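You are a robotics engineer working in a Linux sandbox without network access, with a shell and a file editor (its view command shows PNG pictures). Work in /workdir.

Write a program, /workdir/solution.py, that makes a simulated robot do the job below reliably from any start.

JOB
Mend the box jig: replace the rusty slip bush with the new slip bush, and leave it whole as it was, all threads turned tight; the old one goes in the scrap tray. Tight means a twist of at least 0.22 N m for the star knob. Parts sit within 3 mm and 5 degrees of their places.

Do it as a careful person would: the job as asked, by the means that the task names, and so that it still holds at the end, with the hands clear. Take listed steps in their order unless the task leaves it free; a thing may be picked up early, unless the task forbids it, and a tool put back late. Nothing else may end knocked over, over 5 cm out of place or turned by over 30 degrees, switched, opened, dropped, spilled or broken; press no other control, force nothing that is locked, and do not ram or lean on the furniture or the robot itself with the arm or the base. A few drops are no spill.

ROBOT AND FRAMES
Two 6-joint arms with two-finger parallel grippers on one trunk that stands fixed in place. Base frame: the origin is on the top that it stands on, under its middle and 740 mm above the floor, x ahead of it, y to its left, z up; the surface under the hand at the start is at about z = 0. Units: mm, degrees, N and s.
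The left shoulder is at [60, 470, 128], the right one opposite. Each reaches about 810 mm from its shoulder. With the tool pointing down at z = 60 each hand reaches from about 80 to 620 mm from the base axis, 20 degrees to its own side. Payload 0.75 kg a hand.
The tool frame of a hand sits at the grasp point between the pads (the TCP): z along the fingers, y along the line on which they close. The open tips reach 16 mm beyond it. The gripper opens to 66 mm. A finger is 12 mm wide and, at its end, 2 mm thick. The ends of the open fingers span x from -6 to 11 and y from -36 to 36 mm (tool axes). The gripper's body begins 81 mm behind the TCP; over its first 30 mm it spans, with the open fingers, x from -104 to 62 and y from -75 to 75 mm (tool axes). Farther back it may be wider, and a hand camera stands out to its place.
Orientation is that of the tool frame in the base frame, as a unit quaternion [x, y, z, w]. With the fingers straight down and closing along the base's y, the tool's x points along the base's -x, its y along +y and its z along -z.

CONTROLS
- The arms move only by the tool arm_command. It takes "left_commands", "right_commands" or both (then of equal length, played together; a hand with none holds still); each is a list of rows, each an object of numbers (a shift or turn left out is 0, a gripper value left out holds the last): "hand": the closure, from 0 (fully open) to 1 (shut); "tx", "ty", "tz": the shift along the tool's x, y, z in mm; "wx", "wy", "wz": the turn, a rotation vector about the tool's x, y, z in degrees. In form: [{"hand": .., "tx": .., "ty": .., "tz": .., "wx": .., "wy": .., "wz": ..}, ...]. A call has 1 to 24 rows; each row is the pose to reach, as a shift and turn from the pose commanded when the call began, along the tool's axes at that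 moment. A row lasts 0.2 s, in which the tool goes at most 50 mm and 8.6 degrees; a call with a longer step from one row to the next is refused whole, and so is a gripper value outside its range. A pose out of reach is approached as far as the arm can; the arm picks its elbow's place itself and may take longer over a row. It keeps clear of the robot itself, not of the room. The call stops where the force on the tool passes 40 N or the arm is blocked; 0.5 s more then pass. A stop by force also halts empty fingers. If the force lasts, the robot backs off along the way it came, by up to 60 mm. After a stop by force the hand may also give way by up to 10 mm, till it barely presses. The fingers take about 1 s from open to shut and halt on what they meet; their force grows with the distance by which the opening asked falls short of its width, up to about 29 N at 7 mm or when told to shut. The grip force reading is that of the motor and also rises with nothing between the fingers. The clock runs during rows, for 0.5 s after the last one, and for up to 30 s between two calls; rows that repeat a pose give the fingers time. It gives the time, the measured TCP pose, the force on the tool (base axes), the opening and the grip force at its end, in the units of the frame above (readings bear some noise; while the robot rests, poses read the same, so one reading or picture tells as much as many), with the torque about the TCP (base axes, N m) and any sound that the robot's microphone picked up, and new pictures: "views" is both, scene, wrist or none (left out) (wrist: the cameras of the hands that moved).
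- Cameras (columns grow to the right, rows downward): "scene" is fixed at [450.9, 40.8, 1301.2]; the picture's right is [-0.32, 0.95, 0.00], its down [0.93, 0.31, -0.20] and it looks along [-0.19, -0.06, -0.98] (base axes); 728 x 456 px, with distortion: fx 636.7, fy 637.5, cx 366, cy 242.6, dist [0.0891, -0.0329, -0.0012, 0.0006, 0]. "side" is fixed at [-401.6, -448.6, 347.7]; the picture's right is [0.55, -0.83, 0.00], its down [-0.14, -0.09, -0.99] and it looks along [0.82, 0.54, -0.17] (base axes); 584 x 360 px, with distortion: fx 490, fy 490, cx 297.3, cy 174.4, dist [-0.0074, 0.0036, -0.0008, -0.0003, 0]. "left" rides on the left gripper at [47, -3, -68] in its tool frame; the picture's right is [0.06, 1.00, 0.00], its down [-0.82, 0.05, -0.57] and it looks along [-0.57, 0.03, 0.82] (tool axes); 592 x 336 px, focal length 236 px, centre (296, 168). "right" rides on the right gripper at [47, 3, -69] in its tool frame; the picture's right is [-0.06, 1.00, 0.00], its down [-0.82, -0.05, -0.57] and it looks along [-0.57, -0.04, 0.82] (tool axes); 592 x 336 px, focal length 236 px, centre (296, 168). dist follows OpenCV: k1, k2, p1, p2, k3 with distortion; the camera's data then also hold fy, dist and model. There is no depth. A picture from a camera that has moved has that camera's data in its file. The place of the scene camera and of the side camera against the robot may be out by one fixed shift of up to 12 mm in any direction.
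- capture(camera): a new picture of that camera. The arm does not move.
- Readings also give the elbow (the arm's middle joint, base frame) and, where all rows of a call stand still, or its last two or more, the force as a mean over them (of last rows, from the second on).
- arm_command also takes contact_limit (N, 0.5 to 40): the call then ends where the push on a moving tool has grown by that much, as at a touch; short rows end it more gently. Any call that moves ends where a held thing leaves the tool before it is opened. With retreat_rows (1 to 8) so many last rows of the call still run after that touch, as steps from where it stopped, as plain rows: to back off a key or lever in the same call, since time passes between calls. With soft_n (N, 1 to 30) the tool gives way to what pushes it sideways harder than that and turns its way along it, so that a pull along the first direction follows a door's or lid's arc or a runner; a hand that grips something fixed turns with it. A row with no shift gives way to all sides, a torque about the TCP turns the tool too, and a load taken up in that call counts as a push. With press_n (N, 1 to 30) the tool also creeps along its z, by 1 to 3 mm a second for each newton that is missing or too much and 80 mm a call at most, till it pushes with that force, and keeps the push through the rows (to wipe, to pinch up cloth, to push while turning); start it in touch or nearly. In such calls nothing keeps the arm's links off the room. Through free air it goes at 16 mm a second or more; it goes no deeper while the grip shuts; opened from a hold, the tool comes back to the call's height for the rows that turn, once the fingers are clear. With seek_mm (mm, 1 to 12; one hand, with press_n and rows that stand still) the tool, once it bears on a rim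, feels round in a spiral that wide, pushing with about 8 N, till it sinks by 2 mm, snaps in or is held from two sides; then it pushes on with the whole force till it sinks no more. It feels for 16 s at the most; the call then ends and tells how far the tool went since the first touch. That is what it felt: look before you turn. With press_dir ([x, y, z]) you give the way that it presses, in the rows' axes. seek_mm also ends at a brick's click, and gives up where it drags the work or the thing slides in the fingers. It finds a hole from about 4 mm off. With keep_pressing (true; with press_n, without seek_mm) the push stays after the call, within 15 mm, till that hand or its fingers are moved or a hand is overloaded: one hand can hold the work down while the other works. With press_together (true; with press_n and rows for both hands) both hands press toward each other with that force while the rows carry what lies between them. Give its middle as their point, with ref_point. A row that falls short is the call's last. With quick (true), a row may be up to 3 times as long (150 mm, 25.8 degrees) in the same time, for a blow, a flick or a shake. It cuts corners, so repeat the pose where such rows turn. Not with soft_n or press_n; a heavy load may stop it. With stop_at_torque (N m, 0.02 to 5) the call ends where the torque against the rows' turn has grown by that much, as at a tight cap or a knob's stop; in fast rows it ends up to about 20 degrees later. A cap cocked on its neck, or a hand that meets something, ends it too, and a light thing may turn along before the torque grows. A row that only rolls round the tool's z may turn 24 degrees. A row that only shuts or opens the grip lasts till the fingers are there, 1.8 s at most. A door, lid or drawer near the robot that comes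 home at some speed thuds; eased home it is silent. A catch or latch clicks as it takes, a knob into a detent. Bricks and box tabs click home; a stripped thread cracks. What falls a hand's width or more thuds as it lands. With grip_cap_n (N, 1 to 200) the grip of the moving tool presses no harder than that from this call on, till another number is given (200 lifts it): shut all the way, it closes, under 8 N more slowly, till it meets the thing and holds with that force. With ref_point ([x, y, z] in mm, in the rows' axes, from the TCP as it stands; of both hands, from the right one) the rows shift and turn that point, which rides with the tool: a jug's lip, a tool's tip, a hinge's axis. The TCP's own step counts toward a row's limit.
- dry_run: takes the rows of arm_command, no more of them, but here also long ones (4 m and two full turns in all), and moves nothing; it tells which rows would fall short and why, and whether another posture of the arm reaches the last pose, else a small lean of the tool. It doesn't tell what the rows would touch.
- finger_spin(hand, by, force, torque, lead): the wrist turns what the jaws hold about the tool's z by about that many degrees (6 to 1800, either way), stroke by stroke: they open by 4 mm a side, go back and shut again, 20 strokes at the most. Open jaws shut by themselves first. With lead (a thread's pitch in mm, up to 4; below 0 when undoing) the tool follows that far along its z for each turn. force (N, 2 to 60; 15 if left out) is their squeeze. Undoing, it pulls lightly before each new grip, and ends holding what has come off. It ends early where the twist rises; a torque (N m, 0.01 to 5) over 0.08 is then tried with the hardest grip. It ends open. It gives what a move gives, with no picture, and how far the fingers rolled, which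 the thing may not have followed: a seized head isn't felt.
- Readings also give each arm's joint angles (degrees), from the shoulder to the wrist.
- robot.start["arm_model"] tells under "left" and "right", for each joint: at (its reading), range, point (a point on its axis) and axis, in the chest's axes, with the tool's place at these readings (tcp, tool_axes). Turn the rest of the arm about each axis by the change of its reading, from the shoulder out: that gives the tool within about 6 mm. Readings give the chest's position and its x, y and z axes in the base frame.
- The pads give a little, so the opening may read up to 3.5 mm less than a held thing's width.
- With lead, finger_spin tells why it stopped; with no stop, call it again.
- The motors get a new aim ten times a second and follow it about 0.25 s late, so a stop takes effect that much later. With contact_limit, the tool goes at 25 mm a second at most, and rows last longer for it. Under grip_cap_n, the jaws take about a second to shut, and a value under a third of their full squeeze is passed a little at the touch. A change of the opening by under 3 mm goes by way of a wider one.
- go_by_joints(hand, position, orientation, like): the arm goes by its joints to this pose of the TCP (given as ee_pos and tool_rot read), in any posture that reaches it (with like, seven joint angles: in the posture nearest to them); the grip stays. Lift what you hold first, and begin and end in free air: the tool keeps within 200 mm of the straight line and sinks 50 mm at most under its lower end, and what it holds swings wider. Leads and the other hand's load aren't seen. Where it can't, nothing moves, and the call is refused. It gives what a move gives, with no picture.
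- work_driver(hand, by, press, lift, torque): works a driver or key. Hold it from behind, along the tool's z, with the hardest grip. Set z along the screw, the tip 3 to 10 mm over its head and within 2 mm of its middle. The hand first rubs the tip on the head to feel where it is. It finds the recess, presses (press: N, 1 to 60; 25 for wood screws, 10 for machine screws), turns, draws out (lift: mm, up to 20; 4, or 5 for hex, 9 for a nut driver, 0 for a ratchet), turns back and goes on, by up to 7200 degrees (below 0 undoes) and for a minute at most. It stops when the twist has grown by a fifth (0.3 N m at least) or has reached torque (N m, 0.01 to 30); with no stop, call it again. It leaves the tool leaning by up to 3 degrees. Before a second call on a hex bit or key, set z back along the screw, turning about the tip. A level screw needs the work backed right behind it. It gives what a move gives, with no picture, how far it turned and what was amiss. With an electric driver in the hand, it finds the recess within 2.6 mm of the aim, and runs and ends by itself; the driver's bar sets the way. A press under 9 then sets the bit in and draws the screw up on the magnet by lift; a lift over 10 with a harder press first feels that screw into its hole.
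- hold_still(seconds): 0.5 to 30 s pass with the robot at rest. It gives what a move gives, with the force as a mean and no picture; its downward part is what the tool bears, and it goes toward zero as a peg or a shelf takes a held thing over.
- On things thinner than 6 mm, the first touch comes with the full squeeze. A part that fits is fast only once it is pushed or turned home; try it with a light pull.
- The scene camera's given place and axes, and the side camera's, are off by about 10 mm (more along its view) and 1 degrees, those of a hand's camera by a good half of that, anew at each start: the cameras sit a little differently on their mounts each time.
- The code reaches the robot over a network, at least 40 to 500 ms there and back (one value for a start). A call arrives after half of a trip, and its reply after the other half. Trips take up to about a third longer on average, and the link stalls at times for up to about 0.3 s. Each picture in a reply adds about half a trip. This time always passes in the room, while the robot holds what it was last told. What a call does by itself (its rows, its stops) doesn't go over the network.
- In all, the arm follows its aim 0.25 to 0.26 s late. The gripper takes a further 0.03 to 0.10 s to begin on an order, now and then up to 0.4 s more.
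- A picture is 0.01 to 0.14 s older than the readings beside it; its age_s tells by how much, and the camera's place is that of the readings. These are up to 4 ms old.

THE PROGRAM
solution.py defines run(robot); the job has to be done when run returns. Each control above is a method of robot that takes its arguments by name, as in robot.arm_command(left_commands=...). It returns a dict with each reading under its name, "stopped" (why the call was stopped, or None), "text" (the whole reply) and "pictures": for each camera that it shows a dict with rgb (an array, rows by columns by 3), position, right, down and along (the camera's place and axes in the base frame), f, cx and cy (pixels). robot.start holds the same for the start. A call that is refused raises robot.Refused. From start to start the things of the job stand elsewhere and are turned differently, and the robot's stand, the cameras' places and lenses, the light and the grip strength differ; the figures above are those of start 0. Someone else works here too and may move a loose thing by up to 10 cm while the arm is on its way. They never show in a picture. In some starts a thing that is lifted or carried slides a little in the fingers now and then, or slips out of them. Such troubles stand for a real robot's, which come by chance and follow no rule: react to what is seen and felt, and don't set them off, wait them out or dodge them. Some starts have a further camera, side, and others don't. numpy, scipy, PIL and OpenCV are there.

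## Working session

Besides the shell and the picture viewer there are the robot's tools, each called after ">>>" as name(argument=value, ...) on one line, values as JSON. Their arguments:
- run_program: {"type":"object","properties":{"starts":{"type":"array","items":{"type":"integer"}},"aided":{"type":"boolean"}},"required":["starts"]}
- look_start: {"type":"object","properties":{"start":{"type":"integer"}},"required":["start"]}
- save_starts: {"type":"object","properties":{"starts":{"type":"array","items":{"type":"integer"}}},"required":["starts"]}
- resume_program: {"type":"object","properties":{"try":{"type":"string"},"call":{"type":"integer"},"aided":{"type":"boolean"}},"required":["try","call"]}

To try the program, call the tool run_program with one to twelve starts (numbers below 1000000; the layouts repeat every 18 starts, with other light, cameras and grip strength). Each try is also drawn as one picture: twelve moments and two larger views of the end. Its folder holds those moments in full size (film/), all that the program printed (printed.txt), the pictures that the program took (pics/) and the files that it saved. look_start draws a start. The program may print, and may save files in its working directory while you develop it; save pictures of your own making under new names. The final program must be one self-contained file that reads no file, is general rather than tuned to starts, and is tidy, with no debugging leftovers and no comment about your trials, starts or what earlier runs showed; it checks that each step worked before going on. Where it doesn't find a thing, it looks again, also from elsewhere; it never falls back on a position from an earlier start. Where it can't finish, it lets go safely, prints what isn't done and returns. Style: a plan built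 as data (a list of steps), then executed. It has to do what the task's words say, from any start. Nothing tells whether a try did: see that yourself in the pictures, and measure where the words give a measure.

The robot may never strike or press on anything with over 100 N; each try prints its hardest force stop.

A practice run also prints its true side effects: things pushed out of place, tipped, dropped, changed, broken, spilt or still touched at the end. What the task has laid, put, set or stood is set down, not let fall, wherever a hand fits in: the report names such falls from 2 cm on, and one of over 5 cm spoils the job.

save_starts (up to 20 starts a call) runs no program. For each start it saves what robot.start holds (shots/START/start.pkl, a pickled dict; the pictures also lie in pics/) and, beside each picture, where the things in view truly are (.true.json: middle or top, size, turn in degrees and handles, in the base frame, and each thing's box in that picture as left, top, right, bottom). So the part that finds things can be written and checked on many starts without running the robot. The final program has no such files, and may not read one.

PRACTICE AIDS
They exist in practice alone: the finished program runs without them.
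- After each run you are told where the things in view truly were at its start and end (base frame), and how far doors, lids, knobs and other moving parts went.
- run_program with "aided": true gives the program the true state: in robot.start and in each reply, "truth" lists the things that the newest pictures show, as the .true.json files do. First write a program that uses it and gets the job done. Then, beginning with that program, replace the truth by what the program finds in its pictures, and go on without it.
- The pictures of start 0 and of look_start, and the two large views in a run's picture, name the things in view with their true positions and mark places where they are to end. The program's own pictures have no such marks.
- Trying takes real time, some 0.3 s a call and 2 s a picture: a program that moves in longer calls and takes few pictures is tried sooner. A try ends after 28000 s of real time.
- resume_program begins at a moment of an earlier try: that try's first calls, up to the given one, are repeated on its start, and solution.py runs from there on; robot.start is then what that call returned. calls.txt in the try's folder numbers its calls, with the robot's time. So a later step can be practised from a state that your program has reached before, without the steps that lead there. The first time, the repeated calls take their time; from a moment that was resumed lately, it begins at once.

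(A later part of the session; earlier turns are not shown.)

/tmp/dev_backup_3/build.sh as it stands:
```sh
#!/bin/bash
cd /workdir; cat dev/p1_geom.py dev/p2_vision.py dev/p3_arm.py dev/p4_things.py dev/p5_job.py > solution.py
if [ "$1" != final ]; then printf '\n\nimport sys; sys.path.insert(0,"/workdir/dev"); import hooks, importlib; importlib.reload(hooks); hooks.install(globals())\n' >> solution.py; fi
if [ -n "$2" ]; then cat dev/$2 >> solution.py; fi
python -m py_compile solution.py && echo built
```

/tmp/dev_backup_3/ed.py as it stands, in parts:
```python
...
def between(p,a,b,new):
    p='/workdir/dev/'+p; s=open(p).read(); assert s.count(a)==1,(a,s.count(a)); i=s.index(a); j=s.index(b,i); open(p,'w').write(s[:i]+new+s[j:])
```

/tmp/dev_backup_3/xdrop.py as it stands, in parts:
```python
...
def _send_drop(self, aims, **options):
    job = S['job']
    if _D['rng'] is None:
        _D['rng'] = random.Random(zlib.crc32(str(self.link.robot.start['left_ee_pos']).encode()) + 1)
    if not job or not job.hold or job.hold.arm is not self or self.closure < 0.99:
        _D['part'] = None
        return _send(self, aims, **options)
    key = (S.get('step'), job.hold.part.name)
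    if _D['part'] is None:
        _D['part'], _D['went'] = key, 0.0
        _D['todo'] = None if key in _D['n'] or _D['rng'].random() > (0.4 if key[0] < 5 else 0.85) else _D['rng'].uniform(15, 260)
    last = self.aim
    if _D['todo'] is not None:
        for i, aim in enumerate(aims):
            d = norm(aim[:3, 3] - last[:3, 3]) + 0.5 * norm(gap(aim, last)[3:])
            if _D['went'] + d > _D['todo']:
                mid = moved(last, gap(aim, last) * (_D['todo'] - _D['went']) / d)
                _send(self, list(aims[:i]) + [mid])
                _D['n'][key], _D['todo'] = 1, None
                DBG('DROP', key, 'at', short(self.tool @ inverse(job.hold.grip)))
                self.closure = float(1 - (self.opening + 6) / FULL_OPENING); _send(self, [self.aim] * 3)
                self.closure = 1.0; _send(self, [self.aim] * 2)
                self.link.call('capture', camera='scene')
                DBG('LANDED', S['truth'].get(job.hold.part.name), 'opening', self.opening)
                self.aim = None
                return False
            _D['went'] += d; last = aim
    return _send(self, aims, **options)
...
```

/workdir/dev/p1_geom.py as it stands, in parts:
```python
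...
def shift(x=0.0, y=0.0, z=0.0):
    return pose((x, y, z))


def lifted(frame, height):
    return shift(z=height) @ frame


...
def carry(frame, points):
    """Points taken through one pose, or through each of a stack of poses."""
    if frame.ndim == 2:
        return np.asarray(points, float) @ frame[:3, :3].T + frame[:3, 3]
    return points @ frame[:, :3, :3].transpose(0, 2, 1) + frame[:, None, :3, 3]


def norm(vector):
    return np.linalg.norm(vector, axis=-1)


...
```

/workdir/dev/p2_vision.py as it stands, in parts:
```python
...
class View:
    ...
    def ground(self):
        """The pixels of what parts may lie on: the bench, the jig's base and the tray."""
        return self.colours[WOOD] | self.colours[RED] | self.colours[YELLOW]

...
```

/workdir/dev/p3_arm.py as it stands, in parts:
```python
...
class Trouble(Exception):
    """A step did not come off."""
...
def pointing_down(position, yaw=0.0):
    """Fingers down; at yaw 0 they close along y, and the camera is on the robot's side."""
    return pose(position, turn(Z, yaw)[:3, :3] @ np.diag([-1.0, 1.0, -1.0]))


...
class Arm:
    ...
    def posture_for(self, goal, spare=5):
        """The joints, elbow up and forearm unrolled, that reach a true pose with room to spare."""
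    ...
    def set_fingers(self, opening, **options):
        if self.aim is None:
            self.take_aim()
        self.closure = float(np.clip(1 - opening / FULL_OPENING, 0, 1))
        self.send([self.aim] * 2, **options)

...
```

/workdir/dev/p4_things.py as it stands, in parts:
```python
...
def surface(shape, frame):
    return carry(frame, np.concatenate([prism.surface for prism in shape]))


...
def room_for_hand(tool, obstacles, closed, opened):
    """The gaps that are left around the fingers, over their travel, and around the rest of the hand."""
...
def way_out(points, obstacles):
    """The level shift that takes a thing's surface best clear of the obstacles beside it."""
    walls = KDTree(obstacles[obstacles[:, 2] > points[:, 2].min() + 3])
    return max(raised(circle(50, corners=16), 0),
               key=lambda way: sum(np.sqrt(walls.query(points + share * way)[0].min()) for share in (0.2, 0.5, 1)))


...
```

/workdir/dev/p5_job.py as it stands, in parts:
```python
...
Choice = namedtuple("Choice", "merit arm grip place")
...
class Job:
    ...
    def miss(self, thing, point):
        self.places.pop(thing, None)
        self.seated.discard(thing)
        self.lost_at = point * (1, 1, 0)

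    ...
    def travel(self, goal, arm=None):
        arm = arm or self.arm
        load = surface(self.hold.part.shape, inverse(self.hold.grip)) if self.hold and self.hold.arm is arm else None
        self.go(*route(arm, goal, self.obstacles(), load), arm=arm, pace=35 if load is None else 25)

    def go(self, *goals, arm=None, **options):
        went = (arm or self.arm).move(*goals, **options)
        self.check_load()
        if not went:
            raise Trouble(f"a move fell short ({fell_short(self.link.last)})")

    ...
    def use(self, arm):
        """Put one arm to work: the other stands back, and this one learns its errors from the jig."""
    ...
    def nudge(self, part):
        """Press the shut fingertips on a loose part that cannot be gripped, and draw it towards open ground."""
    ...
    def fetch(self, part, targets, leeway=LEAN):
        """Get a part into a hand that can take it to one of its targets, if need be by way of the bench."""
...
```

```bash
cd /workdir/dev; cat ed.py; python - <<'E'
from ed import *
between('p5_job.py','    def nudge(self, part):','    def fetch(self, part','''    def nudge(self, part):
        """Press the shut fingertips on a loose part that cannot be gripped, and draw it towards open ground."""
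        obstacles, points = self.obstacles(but=part), surface(part.shape, self.places[part])
        way, middle = shift(*way_out(points, obstacles)), carry(self.places[part], part.middle)
        top = np.r_[middle[:2], points[norm(points[:, :2] - middle[:2]) < 12, 2].max()]
        best = Choice(-3, None, None, None)
        for arm, yaw in product(self.arms, range(0, 360, 30)) if part not in self.seated else ():
            tool = pointing_down(top, yaw) @ shift(-4, 0, -16)
            if all(arm.posture_for(stop) is not None for stop in (way @ tool, lifted(tool, 40))):
                room = min(min(room_for_hand(stop, obstacles, 0, 0)) for stop in (tool, way @ tool))
                best = max(best, Choice(room, arm, None, tool), key=by_merit)
        if best.arm is None:
            self.miss(part, middle)
            raise Trouble(f"no hand can get at the {part.name}")
        self.use(best.arm)
        self.travel(lifted(best.place, 30))
        self.arm.set_fingers(0)
        self.miss(part, carry(way, middle))
        self.go(lifted(best.place, -6), lifted(way @ best.place, -6), pace=3, free=False)
        self.go(lifted(self.arm.tool, 40), pace=10, free=False)

''')
E
sed -n '/def nudge/,/def fetch/p' p5_job.py; sed -e 's/_D\[.rng.\].uniform(15, 260)/_D["rng"].uniform(10, 80)/' -e '/^del PLAN/d' -e 's/encode()) + 1)/encode()) + 2)/' xdrop.py > xearly.py; tail -22 xearly.py; cd ..; dev/build.sh dev xdrop.py
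```

```text
def edit(p,pairs):
    p='/workdir/dev/'+p; s=open(p).read()
    for a,b in pairs:
        assert s.count(a)==1,(p,a,s.count(a))
        s=s.replace(a,b)
    open(p,'w').write(s)
def between(p,a,b,new):
    p='/workdir/dev/'+p; s=open(p).read(); assert s.count(a)==1,(a,s.count(a)); i=s.index(a); j=s.index(b,i); open(p,'w').write(s[:i]+new+s[j:])
    def nudge(self, part):
        """Press the shut fingertips on a loose part that cannot be gripped, and draw it towards open ground."""
        obstacles, points = self.obstacles(but=part), surface(part.shape, self.places[part])
        way, middle = shift(*way_out(points, obstacles)), carry(self.places[part], part.middle)
        top = np.r_[middle[:2], points[norm(points[:, :2] - middle[:2]) < 12, 2].max()]
        best = Choice(-3, None, None, None)
        for arm, yaw in product(self.arms, range(0, 360, 30)) if part not in self.seated else ():
            tool = pointing_down(top, yaw) @ shift(-4, 0, -16)
            if all(arm.posture_for(stop) is not None for stop in (way @ tool, lifted(tool, 40))):
                room = min(min(room_for_hand(stop, obstacles, 0, 0)) for stop in (tool, way @ tool))
                best = max(best, Choice(room, arm, None, tool), key=by_merit)
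        if best.arm is None:
            self.miss(part, middle)
            raise Trouble(f"no hand can get at the {part.name}")
        self.use(best.arm)
        self.travel(lifted(best.place, 30))
        self.arm.set_fingers(0)
        self.miss(part, carry(way, middle))
        self.go(lifted(best.place, -6), lifted(way @ best.place, -6), pace=3, free=False)
        self.go(lifted(self.arm.tool, 40), pace=10, free=False)

    def fetch(self, part, targets, leeway=LEAN):
    key = (S.get('step'), job.hold.part.name)
    if _D['part'] is None:
        _D['part'], _D['went'] = key, 0.0
        _D['todo'] = None if key in _D['n'] or _D['rng'].random() > (0.4 if key[0] < 5 else 0.85) else _D["rng"].uniform(10, 80)
    last = self.aim
    if _D['todo'] is not None:
        for i, aim in enumerate(aims):
            d = norm(aim[:3, 3] - last[:3, 3]) + 0.5 * norm(gap(aim, last)[3:])
            if _D['went'] + d > _D['todo']:
                mid = moved(last, gap(aim, last) * (_D['todo'] - _D['went']) / d)
                _send(self, list(aims[:i]) + [mid])
                _D['n'][key], _D['todo'] = 1, None
                DBG('DROP', key, 'at', short(self.tool @ inverse(job.hold.grip)))
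                self.closure = float(1 - (self.opening + 6) / FULL_OPENING); _send(self, [self.aim] * 3)
                self.closure = 1.0; _send(self, [self.aim] * 2)
                self.link.call('capture', camera='scene')
                DBG('LANDED', S['truth'].get(job.hold.part.name), 'opening', self.opening)
                self.aim = None
                return False
            _D['went'] += d; last = aim
    return _send(self, aims, **options)
Arm.send = _send_drop
built
```

>>> run_program(starts=[37,38,39,40,43,44,45,46,47], aided=true)

```text
start 37: the program crashed; ended at 207 s after 75 calls; force stops 0; side effects: none; picture: runs/025_start37/film.png
truly, at the start (base frame, mm): slip bush middle [222.0, 102.0, 62.0], turned -90.0 degrees; slip bush middle [222.0, 62.0, 62.0], turned -90.0 degrees; new slip bush middle [148.0, -261.0, 18.0], turned 105.0 degrees; slip bush middle [222.0, -42.0, 62.0], turned -90.0 degrees; keeper bar middle [222.0, 30.0, 85.0], turned -90.0 degrees; star knob middle [222.0, 30.0, 102.0], turned -90.0 degrees; rusty slip bush middle [222.0, -2.0, 62.0], turned -90.0 degrees; scrap tray top [192.0, 300.0, 4.0], turned -90.0 degrees; leaflet middle [450.0, -80.0, 133.0], turned -98.0 degrees; scrap tray middle [192.0, 300.0, 18.0], turned -90.0 degrees
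truly, at the end (base frame, mm): slip bush middle [222.0, 102.0, 62.0], turned -90.0 degrees; slip bush middle [222.0, 62.0, 62.0], turned -90.0 degrees; new slip bush middle [148.0, -261.0, 18.0], turned 105.0 degrees; slip bush middle [222.0, -42.0, 62.0], turned -90.0 degrees; keeper bar middle [222.0, 30.0, 85.0], turned -90.0 degrees; star knob middle [48.0, -122.0, 17.0], turned -103.0 degrees; rusty slip bush middle [222.0, -2.0, 62.0], turned -90.0 degrees; scrap tray top [192.0, 300.0, 4.0], turned -90.0 degrees; scrap tray middle [192.0, 300.0, 18.0], turned -90.0 degrees; leaflet middle [450.0, -80.0, 133.0], turned -98.0 degrees
py.run_path("solution.py")["run"](Robot())
  File "/workdir/dev/hooks.py", line 141, in run2
    try: run(robot)
         ~~~^^^^^^^
  File "/workdir/dev/hooks.py", line 136, in run
    run0(robot)
    ~~~~^^^^^^^
  File "solution.py", line 1930, in run
    if not job.attempt(step):
           ~~~~~~~~~~~^^^^^^
  File "solution.py", line 1888, in attempt
    step.skill(self, *step.arguments)
    ~~~~~~~~~~^^^^^^^^^^^^^^^^^^^^^^^
  File "/workdir/dev/hooks.py", line 128, in w
    def w(j,*a): dump(j,str(i)); S['step']=i; return f(j,*a)
                                                     ~^^^^^^
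  File "/workdir/dev/hooks.py", line 32, in w
    try: r=f(self,*a,**k)
           ~^^^^^^^^^^^^^
  File "solution.py", line 1773, in set_aside
    self.set_down(targets())
    ~~~~~~~~~~~~~^^^^^^^^^^^
  File "/workdir/dev/hooks.py", line 32, in w
    try: r=f(self,*a,**k)
           ~^^^^^^^^^^^^^
  File "solution.py", line 1645, in set_down
    place, part = self.carry_over(targets, 35), self.hold.part
                  ~~~~~~~~~~~~~~~^^^^^^^^^^^^^
  File "/workdir/dev/hooks.py", line 32, in w
    try: r=f(self,*a,**k)
           ~^^^^^^^^^^^^^
  File "solution.py", line 1630, in carry_over
    self.travel(arm.within_reach(lifted(place @ grip, height)))
    ~~~~~~~~~~~^^^^^^^^^^^^^^^^^^^^^^^^^^^^^^^^^^^^^^^^^^^^^^^^
  File "/workdir/dev/hooks.py", line 32, in w
    try: r=f(self,*a,**k)
           ~^^^^^^^^^^^^^
  File "solution.py", line 1470, in travel
    self.go(*route(arm, goal, self.obstacles(), load), arm=arm, pace=35 if load is None else 25)
    ~~~~~~~^^^^^^^^^^^^^^^^^^^^^^^^^^^^^^^^^^^^^^^^^^^^^^^^^^^^^^^^^^^^^^^^^^^^^^^^^^^^^^^^^^^^^
  File "solution.py", line 1473, in go
    went = (arm or self.arm).move(*goals, **options)
  File "/workdir/dev/hooks.py", line 32, in w
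    try: r=f(self,*a,**k)
           ~^^^^^^^^^^^^^
  File "solution.py", line 641, in move
    if not self.send(aims + aims[-1:], **options):
           ~~~~~~~~~^^^^^^^^^^^^^^^^^^^^^^^^^^^^^
  File "solution.py", line 1965, in _send_drop
    self.closure = float(1 - (self.opening + 6) / FULL_OPENING); _send(self, [self.aim] * 3)
                                                                 ~~~~~^^^^^^^^^^^^^^^^^^^^^^
  File "solution.py", line 617, in send
    step = gap(aim, last)
  File "solution.py", line 92, in gap
    rotation = Rotation.from_matrix(goal[:3, :3] @ frame[:3, :3].T)
                                    ~~~~^^^^^^^^
TypeError: 'NoneType' object is not subscriptable

start 38: the program ran to its end; ended at 587 s after 319 calls; force stops 1, the hardest at 40 N; side effects: none; picture: runs/025_start38/film.png
truly, at the start (base frame, mm): slip bush middle [222.0, 2.0, 62.0], turned -90.0 degrees; slip bush middle [222.0, -38.0, 62.0], turned -90.0 degrees; new slip bush middle [215.0, -360.0, 18.0], turned 78.0 degrees; slip bush middle [222.0, -142.0, 62.0], turned -90.0 degrees; keeper bar middle [222.0, -70.0, 85.0], turned -90.0 degrees; star knob middle [222.0, -70.0, 102.0], turned -90.0 degrees; rusty slip bush middle [222.0, -102.0, 62.0], turned -90.0 degrees; scrap tray top [192.0, 200.0, 4.0], turned -90.0 degrees; leaflet middle [433.0, -165.0, 133.0], turned -75.0 degrees; scrap tray middle [192.0, 200.0, 18.0], turned -90.0 degrees
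truly, at the end (base frame, mm): slip bush middle [222.0, 2.0, 62.0], turned -90.0 degrees; slip bush middle [222.0, -38.0, 62.0], turned -90.0 degrees; new slip bush middle [222.0, -102.0, 62.0], turned 129.0 degrees; slip bush middle [222.0, -142.0, 62.0], turned -90.0 degrees; keeper bar middle [222.0, -70.0, 85.0], turned -90.0 degrees; star knob middle [222.0, -70.0, 108.0], turned -78.0 degrees; rusty slip bush middle [190.0, 194.0, 22.0], turned -141.0 degrees; scrap tray top [192.0, 199.0, 4.0], turned -90.0 degrees; dust cap middle [328.0, 585.0, 9.0], turned 0.0 degrees; dust cap middle [266.0, 585.0, 9.0], turned 0.0 degrees; dust cap middle [204.0, 585.0, 9.0], turned 0.0 degrees; dust cap middle [142.0, 585.0, 9.0], turned 0.0 degrees; cream clamp block middle [323.0, 694.0, 8.0], turned -90.0 degrees; cream clamp block middle [157.0, 694.0, 8.0], turned -90.0 degrees; brown clamp block middle [323.0, 748.0, 12.0], turned -90.0 degrees; scrap tray middle [192.0, 199.0, 18.0], turned -90.0 degrees
Trying to set the star knob aside: the star knob has slipped out of the fingers.
Trying to put the rusty bush in the scrap tray: the rusty slip bush has slipped out of the fingers.
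Trying to fit the new bush: the new slip bush has slipped out of the fingers.
Trying to put the keeper bar back: the keeper bar has slipped out of the fingers.
Trying to start the star knob on its thread: the star knob has slipped out of the fingers.
Trying to take the hands clear: a move fell short (stopped in row 3 (right hand): the force on the tool passed its limit at 40 N (the readings are from after the stop); the commanded pose is now the measured one).
The jig is mended.

start 39: the program ran to its end; ended at 435 s after 228 calls; force stops 0; side effects: slip bush old on the floor; slip bush old was dropped, not set down; picture: runs/025_start39/film.png
truly, at the start (base frame, mm): slip bush middle [322.0, -48.0, 62.0], turned -90.0 degrees; slip bush middle [322.0, -88.0, 62.0], turned -90.0 degrees; new slip bush middle [303.0, -440.0, 12.0], turned 1.0 degrees; slip bush middle [322.0, -192.0, 62.0], turned -90.0 degrees; keeper bar middle [322.0, -120.0, 85.0], turned -90.0 degrees; star knob middle [322.0, -120.0, 102.0], turned -90.0 degrees; rusty slip bush middle [322.0, -152.0, 62.0], turned -90.0 degrees; scrap tray top [292.0, 150.0, 4.0], turned -90.0 degrees; dust cap middle [304.0, 535.0, 9.0], turned 0.0 degrees; dust cap middle [242.0, 535.0, 9.0], turned 0.0 degrees; dust cap middle [366.0, 535.0, 9.0], turned 0.0 degrees; dust cap middle [428.0, 535.0, 9.0], turned 0.0 degrees; cream clamp block middle [257.0, 644.0, 8.0], turned -90.0 degrees; cream clamp block middle [423.0, 644.0, 8.0], turned -90.0 degrees; brown clamp block middle [257.0, 698.0, 12.0], turned -90.0 degrees; leaflet middle [514.0, -20.0, 133.0], turned -84.0 degrees
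truly, at the end (base frame, mm): slip bush middle [322.0, -48.0, 62.0], turned -90.0 degrees; slip bush middle [322.0, -88.0, 62.0], turned -90.0 degrees; new slip bush middle [303.0, -440.0, 12.0], turned 1.0 degrees; slip bush middle [322.0, -192.0, 62.0], turned -90.0 degrees; keeper bar middle [163.0, -175.0, 5.0], turned -110.0 degrees; star knob middle [200.0, -237.0, 12.0], turned 0.0 degrees; rusty slip bush middle [-479.0, -626.0, -728.0], turned -12.0 degrees; scrap tray top [292.0, 150.0, 4.0], turned -90.0 degrees; dust cap middle [304.0, 535.0, 9.0], turned 0.0 degrees; dust cap middle [242.0, 535.0, 9.0], turned 0.0 degrees; dust cap middle [428.0, 535.0, 9.0], turned 0.0 degrees; cream clamp block middle [257.0, 644.0, 8.0], turned -90.0 degrees; cream clamp block middle [423.0, 644.0, 8.0], turned -90.0 degrees; brown clamp block middle [257.0, 698.0, 12.0], turned -90.0 degrees; brown clamp block middle [423.0, 698.0, 12.0], turned -90.0 degrees; black clamp block middle [257.0, 752.0, 9.0], turned -90.0 degrees
Trying to put the rusty bush in the scrap tray: the rusty slip bush has slipped out of the fingers.
Trying to put the rusty bush in the scrap tray: the rusty slip bush is nowhere to be seen.
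Not done: put the rusty bush in the scrap tray; fit the new bush; put the keeper bar back; start the star knob on its thread; take the hands clear.

start 40: the program ran to its end; ended at 770 s after 376 calls; force stops 0; side effects: none; picture: runs/025_start40/film.png
truly, at the start (base frame, mm): slip bush middle [322.0, 52.0, 62.0], turned -90.0 degrees; slip bush middle [322.0, 12.0, 62.0], turned -90.0 degrees; new slip bush middle [212.0, -228.0, 18.0], turned 19.0 degrees; slip bush middle [322.0, -92.0, 62.0], turned -90.0 degrees; keeper bar middle [322.0, -20.0, 85.0], turned -90.0 degrees; star knob middle [322.0, -20.0, 102.0], turned -90.0 degrees; rusty slip bush middle [322.0, -52.0, 62.0], turned -90.0 degrees; scrap tray top [292.0, 250.0, 4.0], turned -90.0 degrees; leaflet middle [535.0, 26.0, 133.0], turned -75.0 degrees; scrap tray middle [292.0, 250.0, 18.0], turned -90.0 degrees
truly, at the end (base frame, mm): slip bush middle [322.0, 52.0, 62.0], turned -90.0 degrees; slip bush middle [322.0, 12.0, 62.0], turned -90.0 degrees; new slip bush middle [212.0, -228.0, 18.0], turned 19.0 degrees; slip bush middle [322.0, -92.0, 62.0], turned -99.0 degrees; keeper bar middle [148.0, -149.0, 23.0], turned -90.0 degrees; star knob middle [150.0, -106.0, 13.0], turned 5.0 degrees; rusty slip bush middle [-14.0, -19.0, 12.0], turned 179.0 degrees; scrap tray top [292.0, 250.0, 4.0], turned -90.0 degrees; dust cap middle [304.0, 635.0, 9.0], turned 0.0 degrees; dust cap middle [366.0, 635.0, 9.0], turned 0.0 degrees; dust cap middle [242.0, 635.0, 9.0], turned 0.0 degrees; scrap tray middle [292.0, 250.0, 18.0], turned -90.0 degrees; cream clamp block middle [257.0, 744.0, 8.0], turned -90.0 degrees; cream clamp block middle [423.0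, 744.0, 8.0], turned -90.0 degrees; brown clamp block middle [423.0, 798.0, 12.0], turned -90.0 degrees
Trying to set the star knob aside: the star knob has slipped out of the fingers.
Trying to set the keeper bar aside: the keeper bar has slipped out of the fingers.
Trying to set the keeper bar aside: something is in the way of the keeper bar.
Trying to put the rusty bush in the scrap tray: the rusty slip bush has slipped out of the fingers.
Trying to put the rusty bush in the scrap tray: the rusty slip bush is nowhere to be seen.
Not done: put the rusty bush in the scrap tray; fit the new bush; put the keeper bar back; start the star knob on its thread; take the hands clear.

start 43: the program crashed; ended at 396 s after 181 calls; force stops 0; side effects: none; picture: runs/025_start43/film.png
truly, at the start (base frame, mm): slip bush middle [222.0, 2.0, 62.0], turned -90.0 degrees; slip bush middle [222.0, -38.0, 62.0], turned -90.0 degrees; new slip bush middle [153.0, -177.0, 18.0], turned -126.0 degrees; slip bush middle [222.0, -142.0, 62.0], turned -90.0 degrees; keeper bar middle [222.0, -70.0, 85.0], turned -90.0 degrees; star knob middle [222.0, -70.0, 102.0], turned -90.0 degrees; rusty slip bush middle [222.0, -102.0, 62.0], turned -90.0 degrees; scrap tray top [192.0, 200.0, 4.0], turned -90.0 degrees; leaflet middle [440.0, -29.0, 133.0], turned -106.0 degrees; scrap tray middle [192.0, 200.0, 18.0], turned -90.0 degrees
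truly, at the end (base frame, mm): slip bush middle [222.0, 2.0, 62.0], turned -90.0 degrees; slip bush middle [222.0, -38.0, 62.0], turned -90.0 degrees; new slip bush middle [146.0, -170.0, 12.0], turned -38.0 degrees; slip bush middle [222.0, -142.0, 62.0], turned -90.0 degrees; keeper bar middle [71.0, -208.0, 5.0], turned -69.0 degrees; star knob middle [96.0, -133.0, 12.0], turned 0.0 degrees; rusty slip bush middle [195.0, 201.0, 22.0], turned 124.0 degrees; scrap tray top [192.0, 199.0, 4.0], turned -90.0 degrees; leaflet middle [440.0, -29.0, 133.0], turned -106.0 degrees; dust cap middle [328.0, 585.0, 9.0], turned 0.0 degrees; dust cap middle [266.0, 585.0, 9.0], turned 0.0 degrees; dust cap middle [204.0, 585.0, 9.0], turned 0.0 degrees; scrap tray middle [192.0, 199.0, 18.0], turned -90.0 degrees; cream clamp block middle [323.0, 694.0, 8.0], turned -90.0 degrees; dust cap middle [142.0, 585.0, 9.0], turned 0.0 degrees; brown clamp block middle [323.0, 748.0, 12.0], turned -90.0 degrees
opt/tools/robot_link.py", line 74, in <module>
  File "/workdir/dev/hooks.py", line 141, in run2
    try: run(robot)
         ~~~^^^^^^^
  File "/workdir/dev/hooks.py", line 136, in run
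    run0(robot)
    ~~~~^^^^^^^
  File "solution.py", line 1930, in run
    if not job.attempt(step):
           ~~~~~~~~~~~^^^^^^
  File "solution.py", line 1888, in attempt
    step.skill(self, *step.arguments)
    ~~~~~~~~~~^^^^^^^^^^^^^^^^^^^^^^^
  File "/workdir/dev/hooks.py", line 128, in w
    def w(j,*a): dump(j,str(i)); S['step']=i; return f(j,*a)
                                                     ~^^^^^^
  File "/workdir/dev/hooks.py", line 32, in w
    try: r=f(self,*a,**k)
           ~^^^^^^^^^^^^^
  File "solution.py", line 1824, in fit
    self.put_in(part)
    ~~~~~~~~~~~^^^^^^
  File "/workdir/dev/hooks.py", line 32, in w
    try: r=f(self,*a,**k)
           ~^^^^^^^^^^^^^
  File "solution.py", line 1658, in put_in
    seat = self.carry_over([self.seat_of(part)], part.entry + 16, roll)
  File "/workdir/dev/hooks.py", line 32, in w
    try: r=f(self,*a,**k)
           ~^^^^^^^^^^^^^
  File "solution.py", line 1630, in carry_over
    self.travel(arm.within_reach(lifted(place @ grip, height)))
    ~~~~~~~~~~~^^^^^^^^^^^^^^^^^^^^^^^^^^^^^^^^^^^^^^^^^^^^^^^^
  File "/workdir/dev/hooks.py", line 32, in w
    try: r=f(self,*a,**k)
           ~^^^^^^^^^^^^^
  File "solution.py", line 1470, in travel
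    self.go(*route(arm, goal, self.obstacles(), load), arm=arm, pace=35 if load is None else 25)
    ~~~~~~~^^^^^^^^^^^^^^^^^^^^^^^^^^^^^^^^^^^^^^^^^^^^^^^^^^^^^^^^^^^^^^^^^^^^^^^^^^^^^^^^^^^^^
  File "solution.py", line 1473, in go
    went = (arm or self.arm).move(*goals, **options)
  File "/workdir/dev/hooks.py", line 32, in w
    try: r=f(self,*a,**k)
           ~^^^^^^^^^^^^^
  File "solution.py", line 641, in move
    if not self.send(aims + aims[-1:], **options):
           ~~~~~~~~~^^^^^^^^^^^^^^^^^^^^^^^^^^^^^
  File "solution.py", line 1965, in _send_drop
    self.closure = float(1 - (self.opening + 6) / FULL_OPENING); _send(self, [self.aim] * 3)
                                                                 ~~~~~^^^^^^^^^^^^^^^^^^^^^^
  File "solution.py", line 617, in send
    step = gap(aim, last)
  File "solution.py", line 92, in gap
    rotation = Rotation.from_matrix(goal[:3, :3] @ frame[:3, :3].T)
                                    ~~~~^^^^^^^^
TypeError: 'NoneType' object is not subscriptable

start 44: the program ran to its end; ended at 909 s after 468 calls; force stops 0; side effects: none; picture: runs/025_start44/film.png
truly, at the start (base frame, mm): slip bush middle [222.0, 52.0, 62.0], turned -90.0 degrees; slip bush middle [222.0, 12.0, 62.0], turned -90.0 degrees; new slip bush middle [151.0, -139.0, 18.0], turned -33.0 degrees; slip bush middle [222.0, -92.0, 62.0], turned -90.0 degrees; keeper bar middle [222.0, -20.0, 85.0], turned -90.0 degrees; star knob middle [222.0, -20.0, 102.0], turned -90.0 degrees; rusty slip bush middle [222.0, -52.0, 62.0], turned -90.0 degrees; scrap tray top [192.0, 250.0, 4.0], turned -90.0 degrees; leaflet middle [424.0, 15.0, 133.0], turned -92.0 degrees; scrap tray middle [192.0, 250.0, 18.0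], turned -90.0 degrees
truly, at the end (base frame, mm): slip bush middle [222.0, 52.0, 62.0], turned -90.0 degrees; slip bush middle [222.0, 12.0, 62.0], turned -90.0 degrees; new slip bush middle [222.0, -52.0, 62.0], turned -41.0 degrees; slip bush middle [222.0, -92.0, 62.0], turned -90.0 degrees; keeper bar middle [323.0, -247.0, 11.0], turned -43.0 degrees; star knob middle [79.0, -141.0, 12.0], turned 72.0 degrees; rusty slip bush middle [193.0, 251.0, 22.0], turned -85.0 degrees; scrap tray top [192.0, 249.0, 4.0], turned -90.0 degrees; dust cap middle [328.0, 635.0, 9.0], turned 0.0 degrees; cream clamp block middle [323.0, 744.0, 8.0], turned -90.0 degrees; brown clamp block middle [323.0, 798.0, 12.0], turned -90.0 degrees; cream clamp block middle [157.0, 744.0, 8.0], turned -90.0 degrees; scrap tray middle [192.0, 249.0, 18.0], turned -90.0 degrees; brown clamp block middle [157.0, 798.0, 12.0], turned -90.0 degrees; black clamp block middle [323.0, 852.0, 9.0], turned -90.0 degrees
Trying to put the rusty bush in the scrap tray: the rusty slip bush has slipped out of the fingers.
Trying to fit the new bush: the new slip bush has slipped out of the fingers.
Trying to put the keeper bar back: the keeper bar has slipped out of the fingers.
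Trying to put the keeper bar back: the keeper bar is nowhere to be seen.
Not done: put the keeper bar back; start the star knob on its thread; take the hands clear.

start 45: the program ran to its end; ended at 509 s after 260 calls; force stops 0; side effects: slip bush old on the floor; slip bush old was dropped, not set down; picture: runs/025_start45/film.png
truly, at the start (base frame, mm): slip bush middle [172.0, 52.0, 62.0], turned -90.0 degrees; slip bush middle [172.0, 12.0, 62.0], turned -90.0 degrees; new slip bush middle [123.0, -164.0, 18.0], turned -71.0 degrees; slip bush middle [172.0, -92.0, 62.0], turned -90.0 degrees; keeper bar middle [172.0, -20.0, 85.0], turned -90.0 degrees; star knob middle [172.0, -20.0, 102.0], turned -90.0 degrees; rusty slip bush middle [172.0, -52.0, 62.0], turned -90.0 degrees; scrap tray top [142.0, 250.0, 4.0], turned -90.0 degrees; leaflet middle [388.0, -158.0, 133.0], turned -79.0 degrees; scrap tray middle [142.0, 250.0, 18.0], turned -90.0 degrees
truly, at the end (base frame, mm): slip bush middle [172.0, 52.0, 62.0], turned -90.0 degrees; slip bush middle [172.0, 12.0, 62.0], turned -90.0 degrees; new slip bush middle [123.0, -164.0, 18.0], turned -71.0 degrees; slip bush middle [172.0, -92.0, 62.0], turned -90.0 degrees; keeper bar middle [240.0, -283.0, 5.0], turned -90.0 degrees; star knob middle [60.0, -179.0, 12.0], turned 73.0 degrees; rusty slip bush middle [-388.0, 371.0, -728.0], turned -19.0 degrees; scrap tray top [142.0, 250.0, 4.0], turned -90.0 degrees; dust cap middle [278.0, 635.0, 9.0], turned 0.0 degrees; dust cap middle [216.0, 635.0, 9.0], turned 0.0 degrees; cream clamp block middle [273.0, 744.0, 8.0], turned -90.0 degrees; scrap tray middle [142.0, 250.0, 18.0], turned -90.0 degrees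; leaflet middle [388.0, -158.0, 133.0], turned -79.0 degrees; brown clamp block middle [273.0, 798.0, 12.0], turned -90.0 degrees
Trying to set the star knob aside: the star knob has slipped out of the fingers.
Trying to put the rusty bush in the scrap tray: the rusty slip bush has slipped out of the fingers.
Trying to put the rusty bush in the scrap tray: the rusty slip bush is nowhere to be seen.
Not done: put the rusty bush in the scrap tray; fit the new bush; put the keeper bar back; start the star knob on its thread; take the hands clear.

start 46: the program ran to its end; ended at 700 s after 384 calls; force stops 1, the hardest at 44 N; side effects: none; picture: runs/025_start46/film.png
truly, at the start (base frame, mm): slip bush middle [322.0, 52.0, 62.0], turned -90.0 degrees; slip bush middle [322.0, 12.0, 62.0], turned -90.0 degrees; new slip bush middle [156.0, -207.0, 18.0], turned 101.0 degrees; slip bush middle [322.0, -92.0, 62.0], turned -90.0 degrees; keeper bar middle [322.0, -20.0, 85.0], turned -90.0 degrees; star knob middle [322.0, -20.0, 102.0], turned -90.0 degrees; rusty slip bush middle [322.0, -52.0, 62.0], turned -90.0 degrees; scrap tray top [292.0, 250.0, 4.0], turned -90.0 degrees; leaflet middle [570.0, -104.0, 133.0], turned -97.0 degrees; scrap tray middle [292.0, 250.0, 18.0], turned -90.0 degrees
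truly, at the end (base frame, mm): slip bush middle [322.0, 52.0, 62.0], turned -90.0 degrees; slip bush middle [322.0, 12.0, 62.0], turned -90.0 degrees; new slip bush middle [322.0, -52.0, 62.0], turned 87.0 degrees; slip bush middle [322.0, -92.0, 62.0], turned -90.0 degrees; keeper bar middle [322.0, -20.0, 85.0], turned -90.0 degrees; star knob middle [322.0, -20.0, 108.0], turned -24.0 degrees; rusty slip bush middle [297.0, 245.0, 16.0], turned 180.0 degrees; scrap tray top [292.0, 250.0, 4.0], turned -90.0 degrees; dust cap middle [304.0, 635.0, 9.0], turned 0.0 degrees; dust cap middle [366.0, 635.0, 9.0], turned 0.0 degrees; dust cap middle [242.0, 635.0, 9.0], turned 0.0 degrees; dust cap middle [428.0, 635.0, 9.0], turned 0.0 degrees; cream clamp block middle [257.0, 744.0, 8.0], turned -90.0 degrees; scrap tray middle [292.0, 250.0, 18.0], turned -90.0 degrees; cream clamp block middle [423.0, 744.0, 8.0], turned -90.0 degrees
Trying to put the rusty bush in the scrap tray: the rusty slip bush has slipped out of the fingers.
Trying to put the keeper bar back: the keeper bar has slipped out of the fingers.
Trying to start the star knob on its thread: the star knob has slipped out of the fingers.
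Trying to take the hands clear: a move fell short (stopped in row 5 (right hand): the force on the tool passed its limit at 44 N (the readings are from after the stop); the commanded pose is now the measured one).
The jig is mended.

start 47: the program ran to its end; ended at 569 s after 274 calls; force stops 1, the hardest at 40 N; side effects: none; picture: runs/025_start47/film.png
truly, at the start (base frame, mm): slip bush middle [322.0, 2.0, 62.0], turned -90.0 degrees; slip bush middle [322.0, -38.0, 62.0], turned -90.0 degrees; new slip bush middle [169.0, -103.0, 18.0], turned -125.0 degrees; slip bush middle [322.0, -142.0, 62.0], turned -90.0 degrees; keeper bar middle [322.0, -70.0, 85.0], turned -90.0 degrees; star knob middle [322.0, -70.0, 102.0], turned -90.0 degrees; rusty slip bush middle [322.0, -102.0, 62.0], turned -90.0 degrees; scrap tray top [292.0, 200.0, 4.0], turned -90.0 degrees; scrap tray middle [292.0, 200.0, 18.0], turned -90.0 degrees; leaflet middle [533.0, -85.0, 133.0], turned -83.0 degrees
truly, at the end (base frame, mm): slip bush middle [322.0, 2.0, 62.0], turned -90.0 degrees; slip bush middle [322.0, -38.0, 62.0], turned -90.0 degrees; new slip bush middle [322.0, -102.0, 62.0], turned -132.0 degrees; slip bush middle [322.0, -142.0, 62.0], turned -90.0 degrees; keeper bar middle [322.0, -70.0, 85.0], turned -90.0 degrees; star knob middle [322.0, -70.0, 109.0], turned 166.0 degrees; rusty slip bush middle [296.0, 193.0, 16.0], turned -10.0 degrees; scrap tray top [292.0, 197.0, 4.0], turned -90.0 degrees; dust cap middle [304.0, 585.0, 9.0], turned 0.0 degrees; dust cap middle [366.0, 585.0, 9.0], turned 0.0 degrees; dust cap middle [242.0, 585.0, 9.0], turned 0.0 degrees; dust cap middle [428.0, 585.0, 9.0], turned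 0.0 degrees; scrap tray middle [292.0, 197.0, 18.0], turned -90.0 degrees
Trying to set the star knob aside: the star knob has slipped out of the fingers.
Trying to put the rusty bush in the scrap tray: the rusty slip bush has slipped out of the fingers.
Trying to fit the new bush: the new slip bush has slipped out of the fingers.
Trying to take the hands clear: a move fell short (stopped in row 3 (right hand): the force on the tool passed its limit at 40 N (the readings are from after the stop); the commanded pose is now the measured one).
The jig is mended.
```

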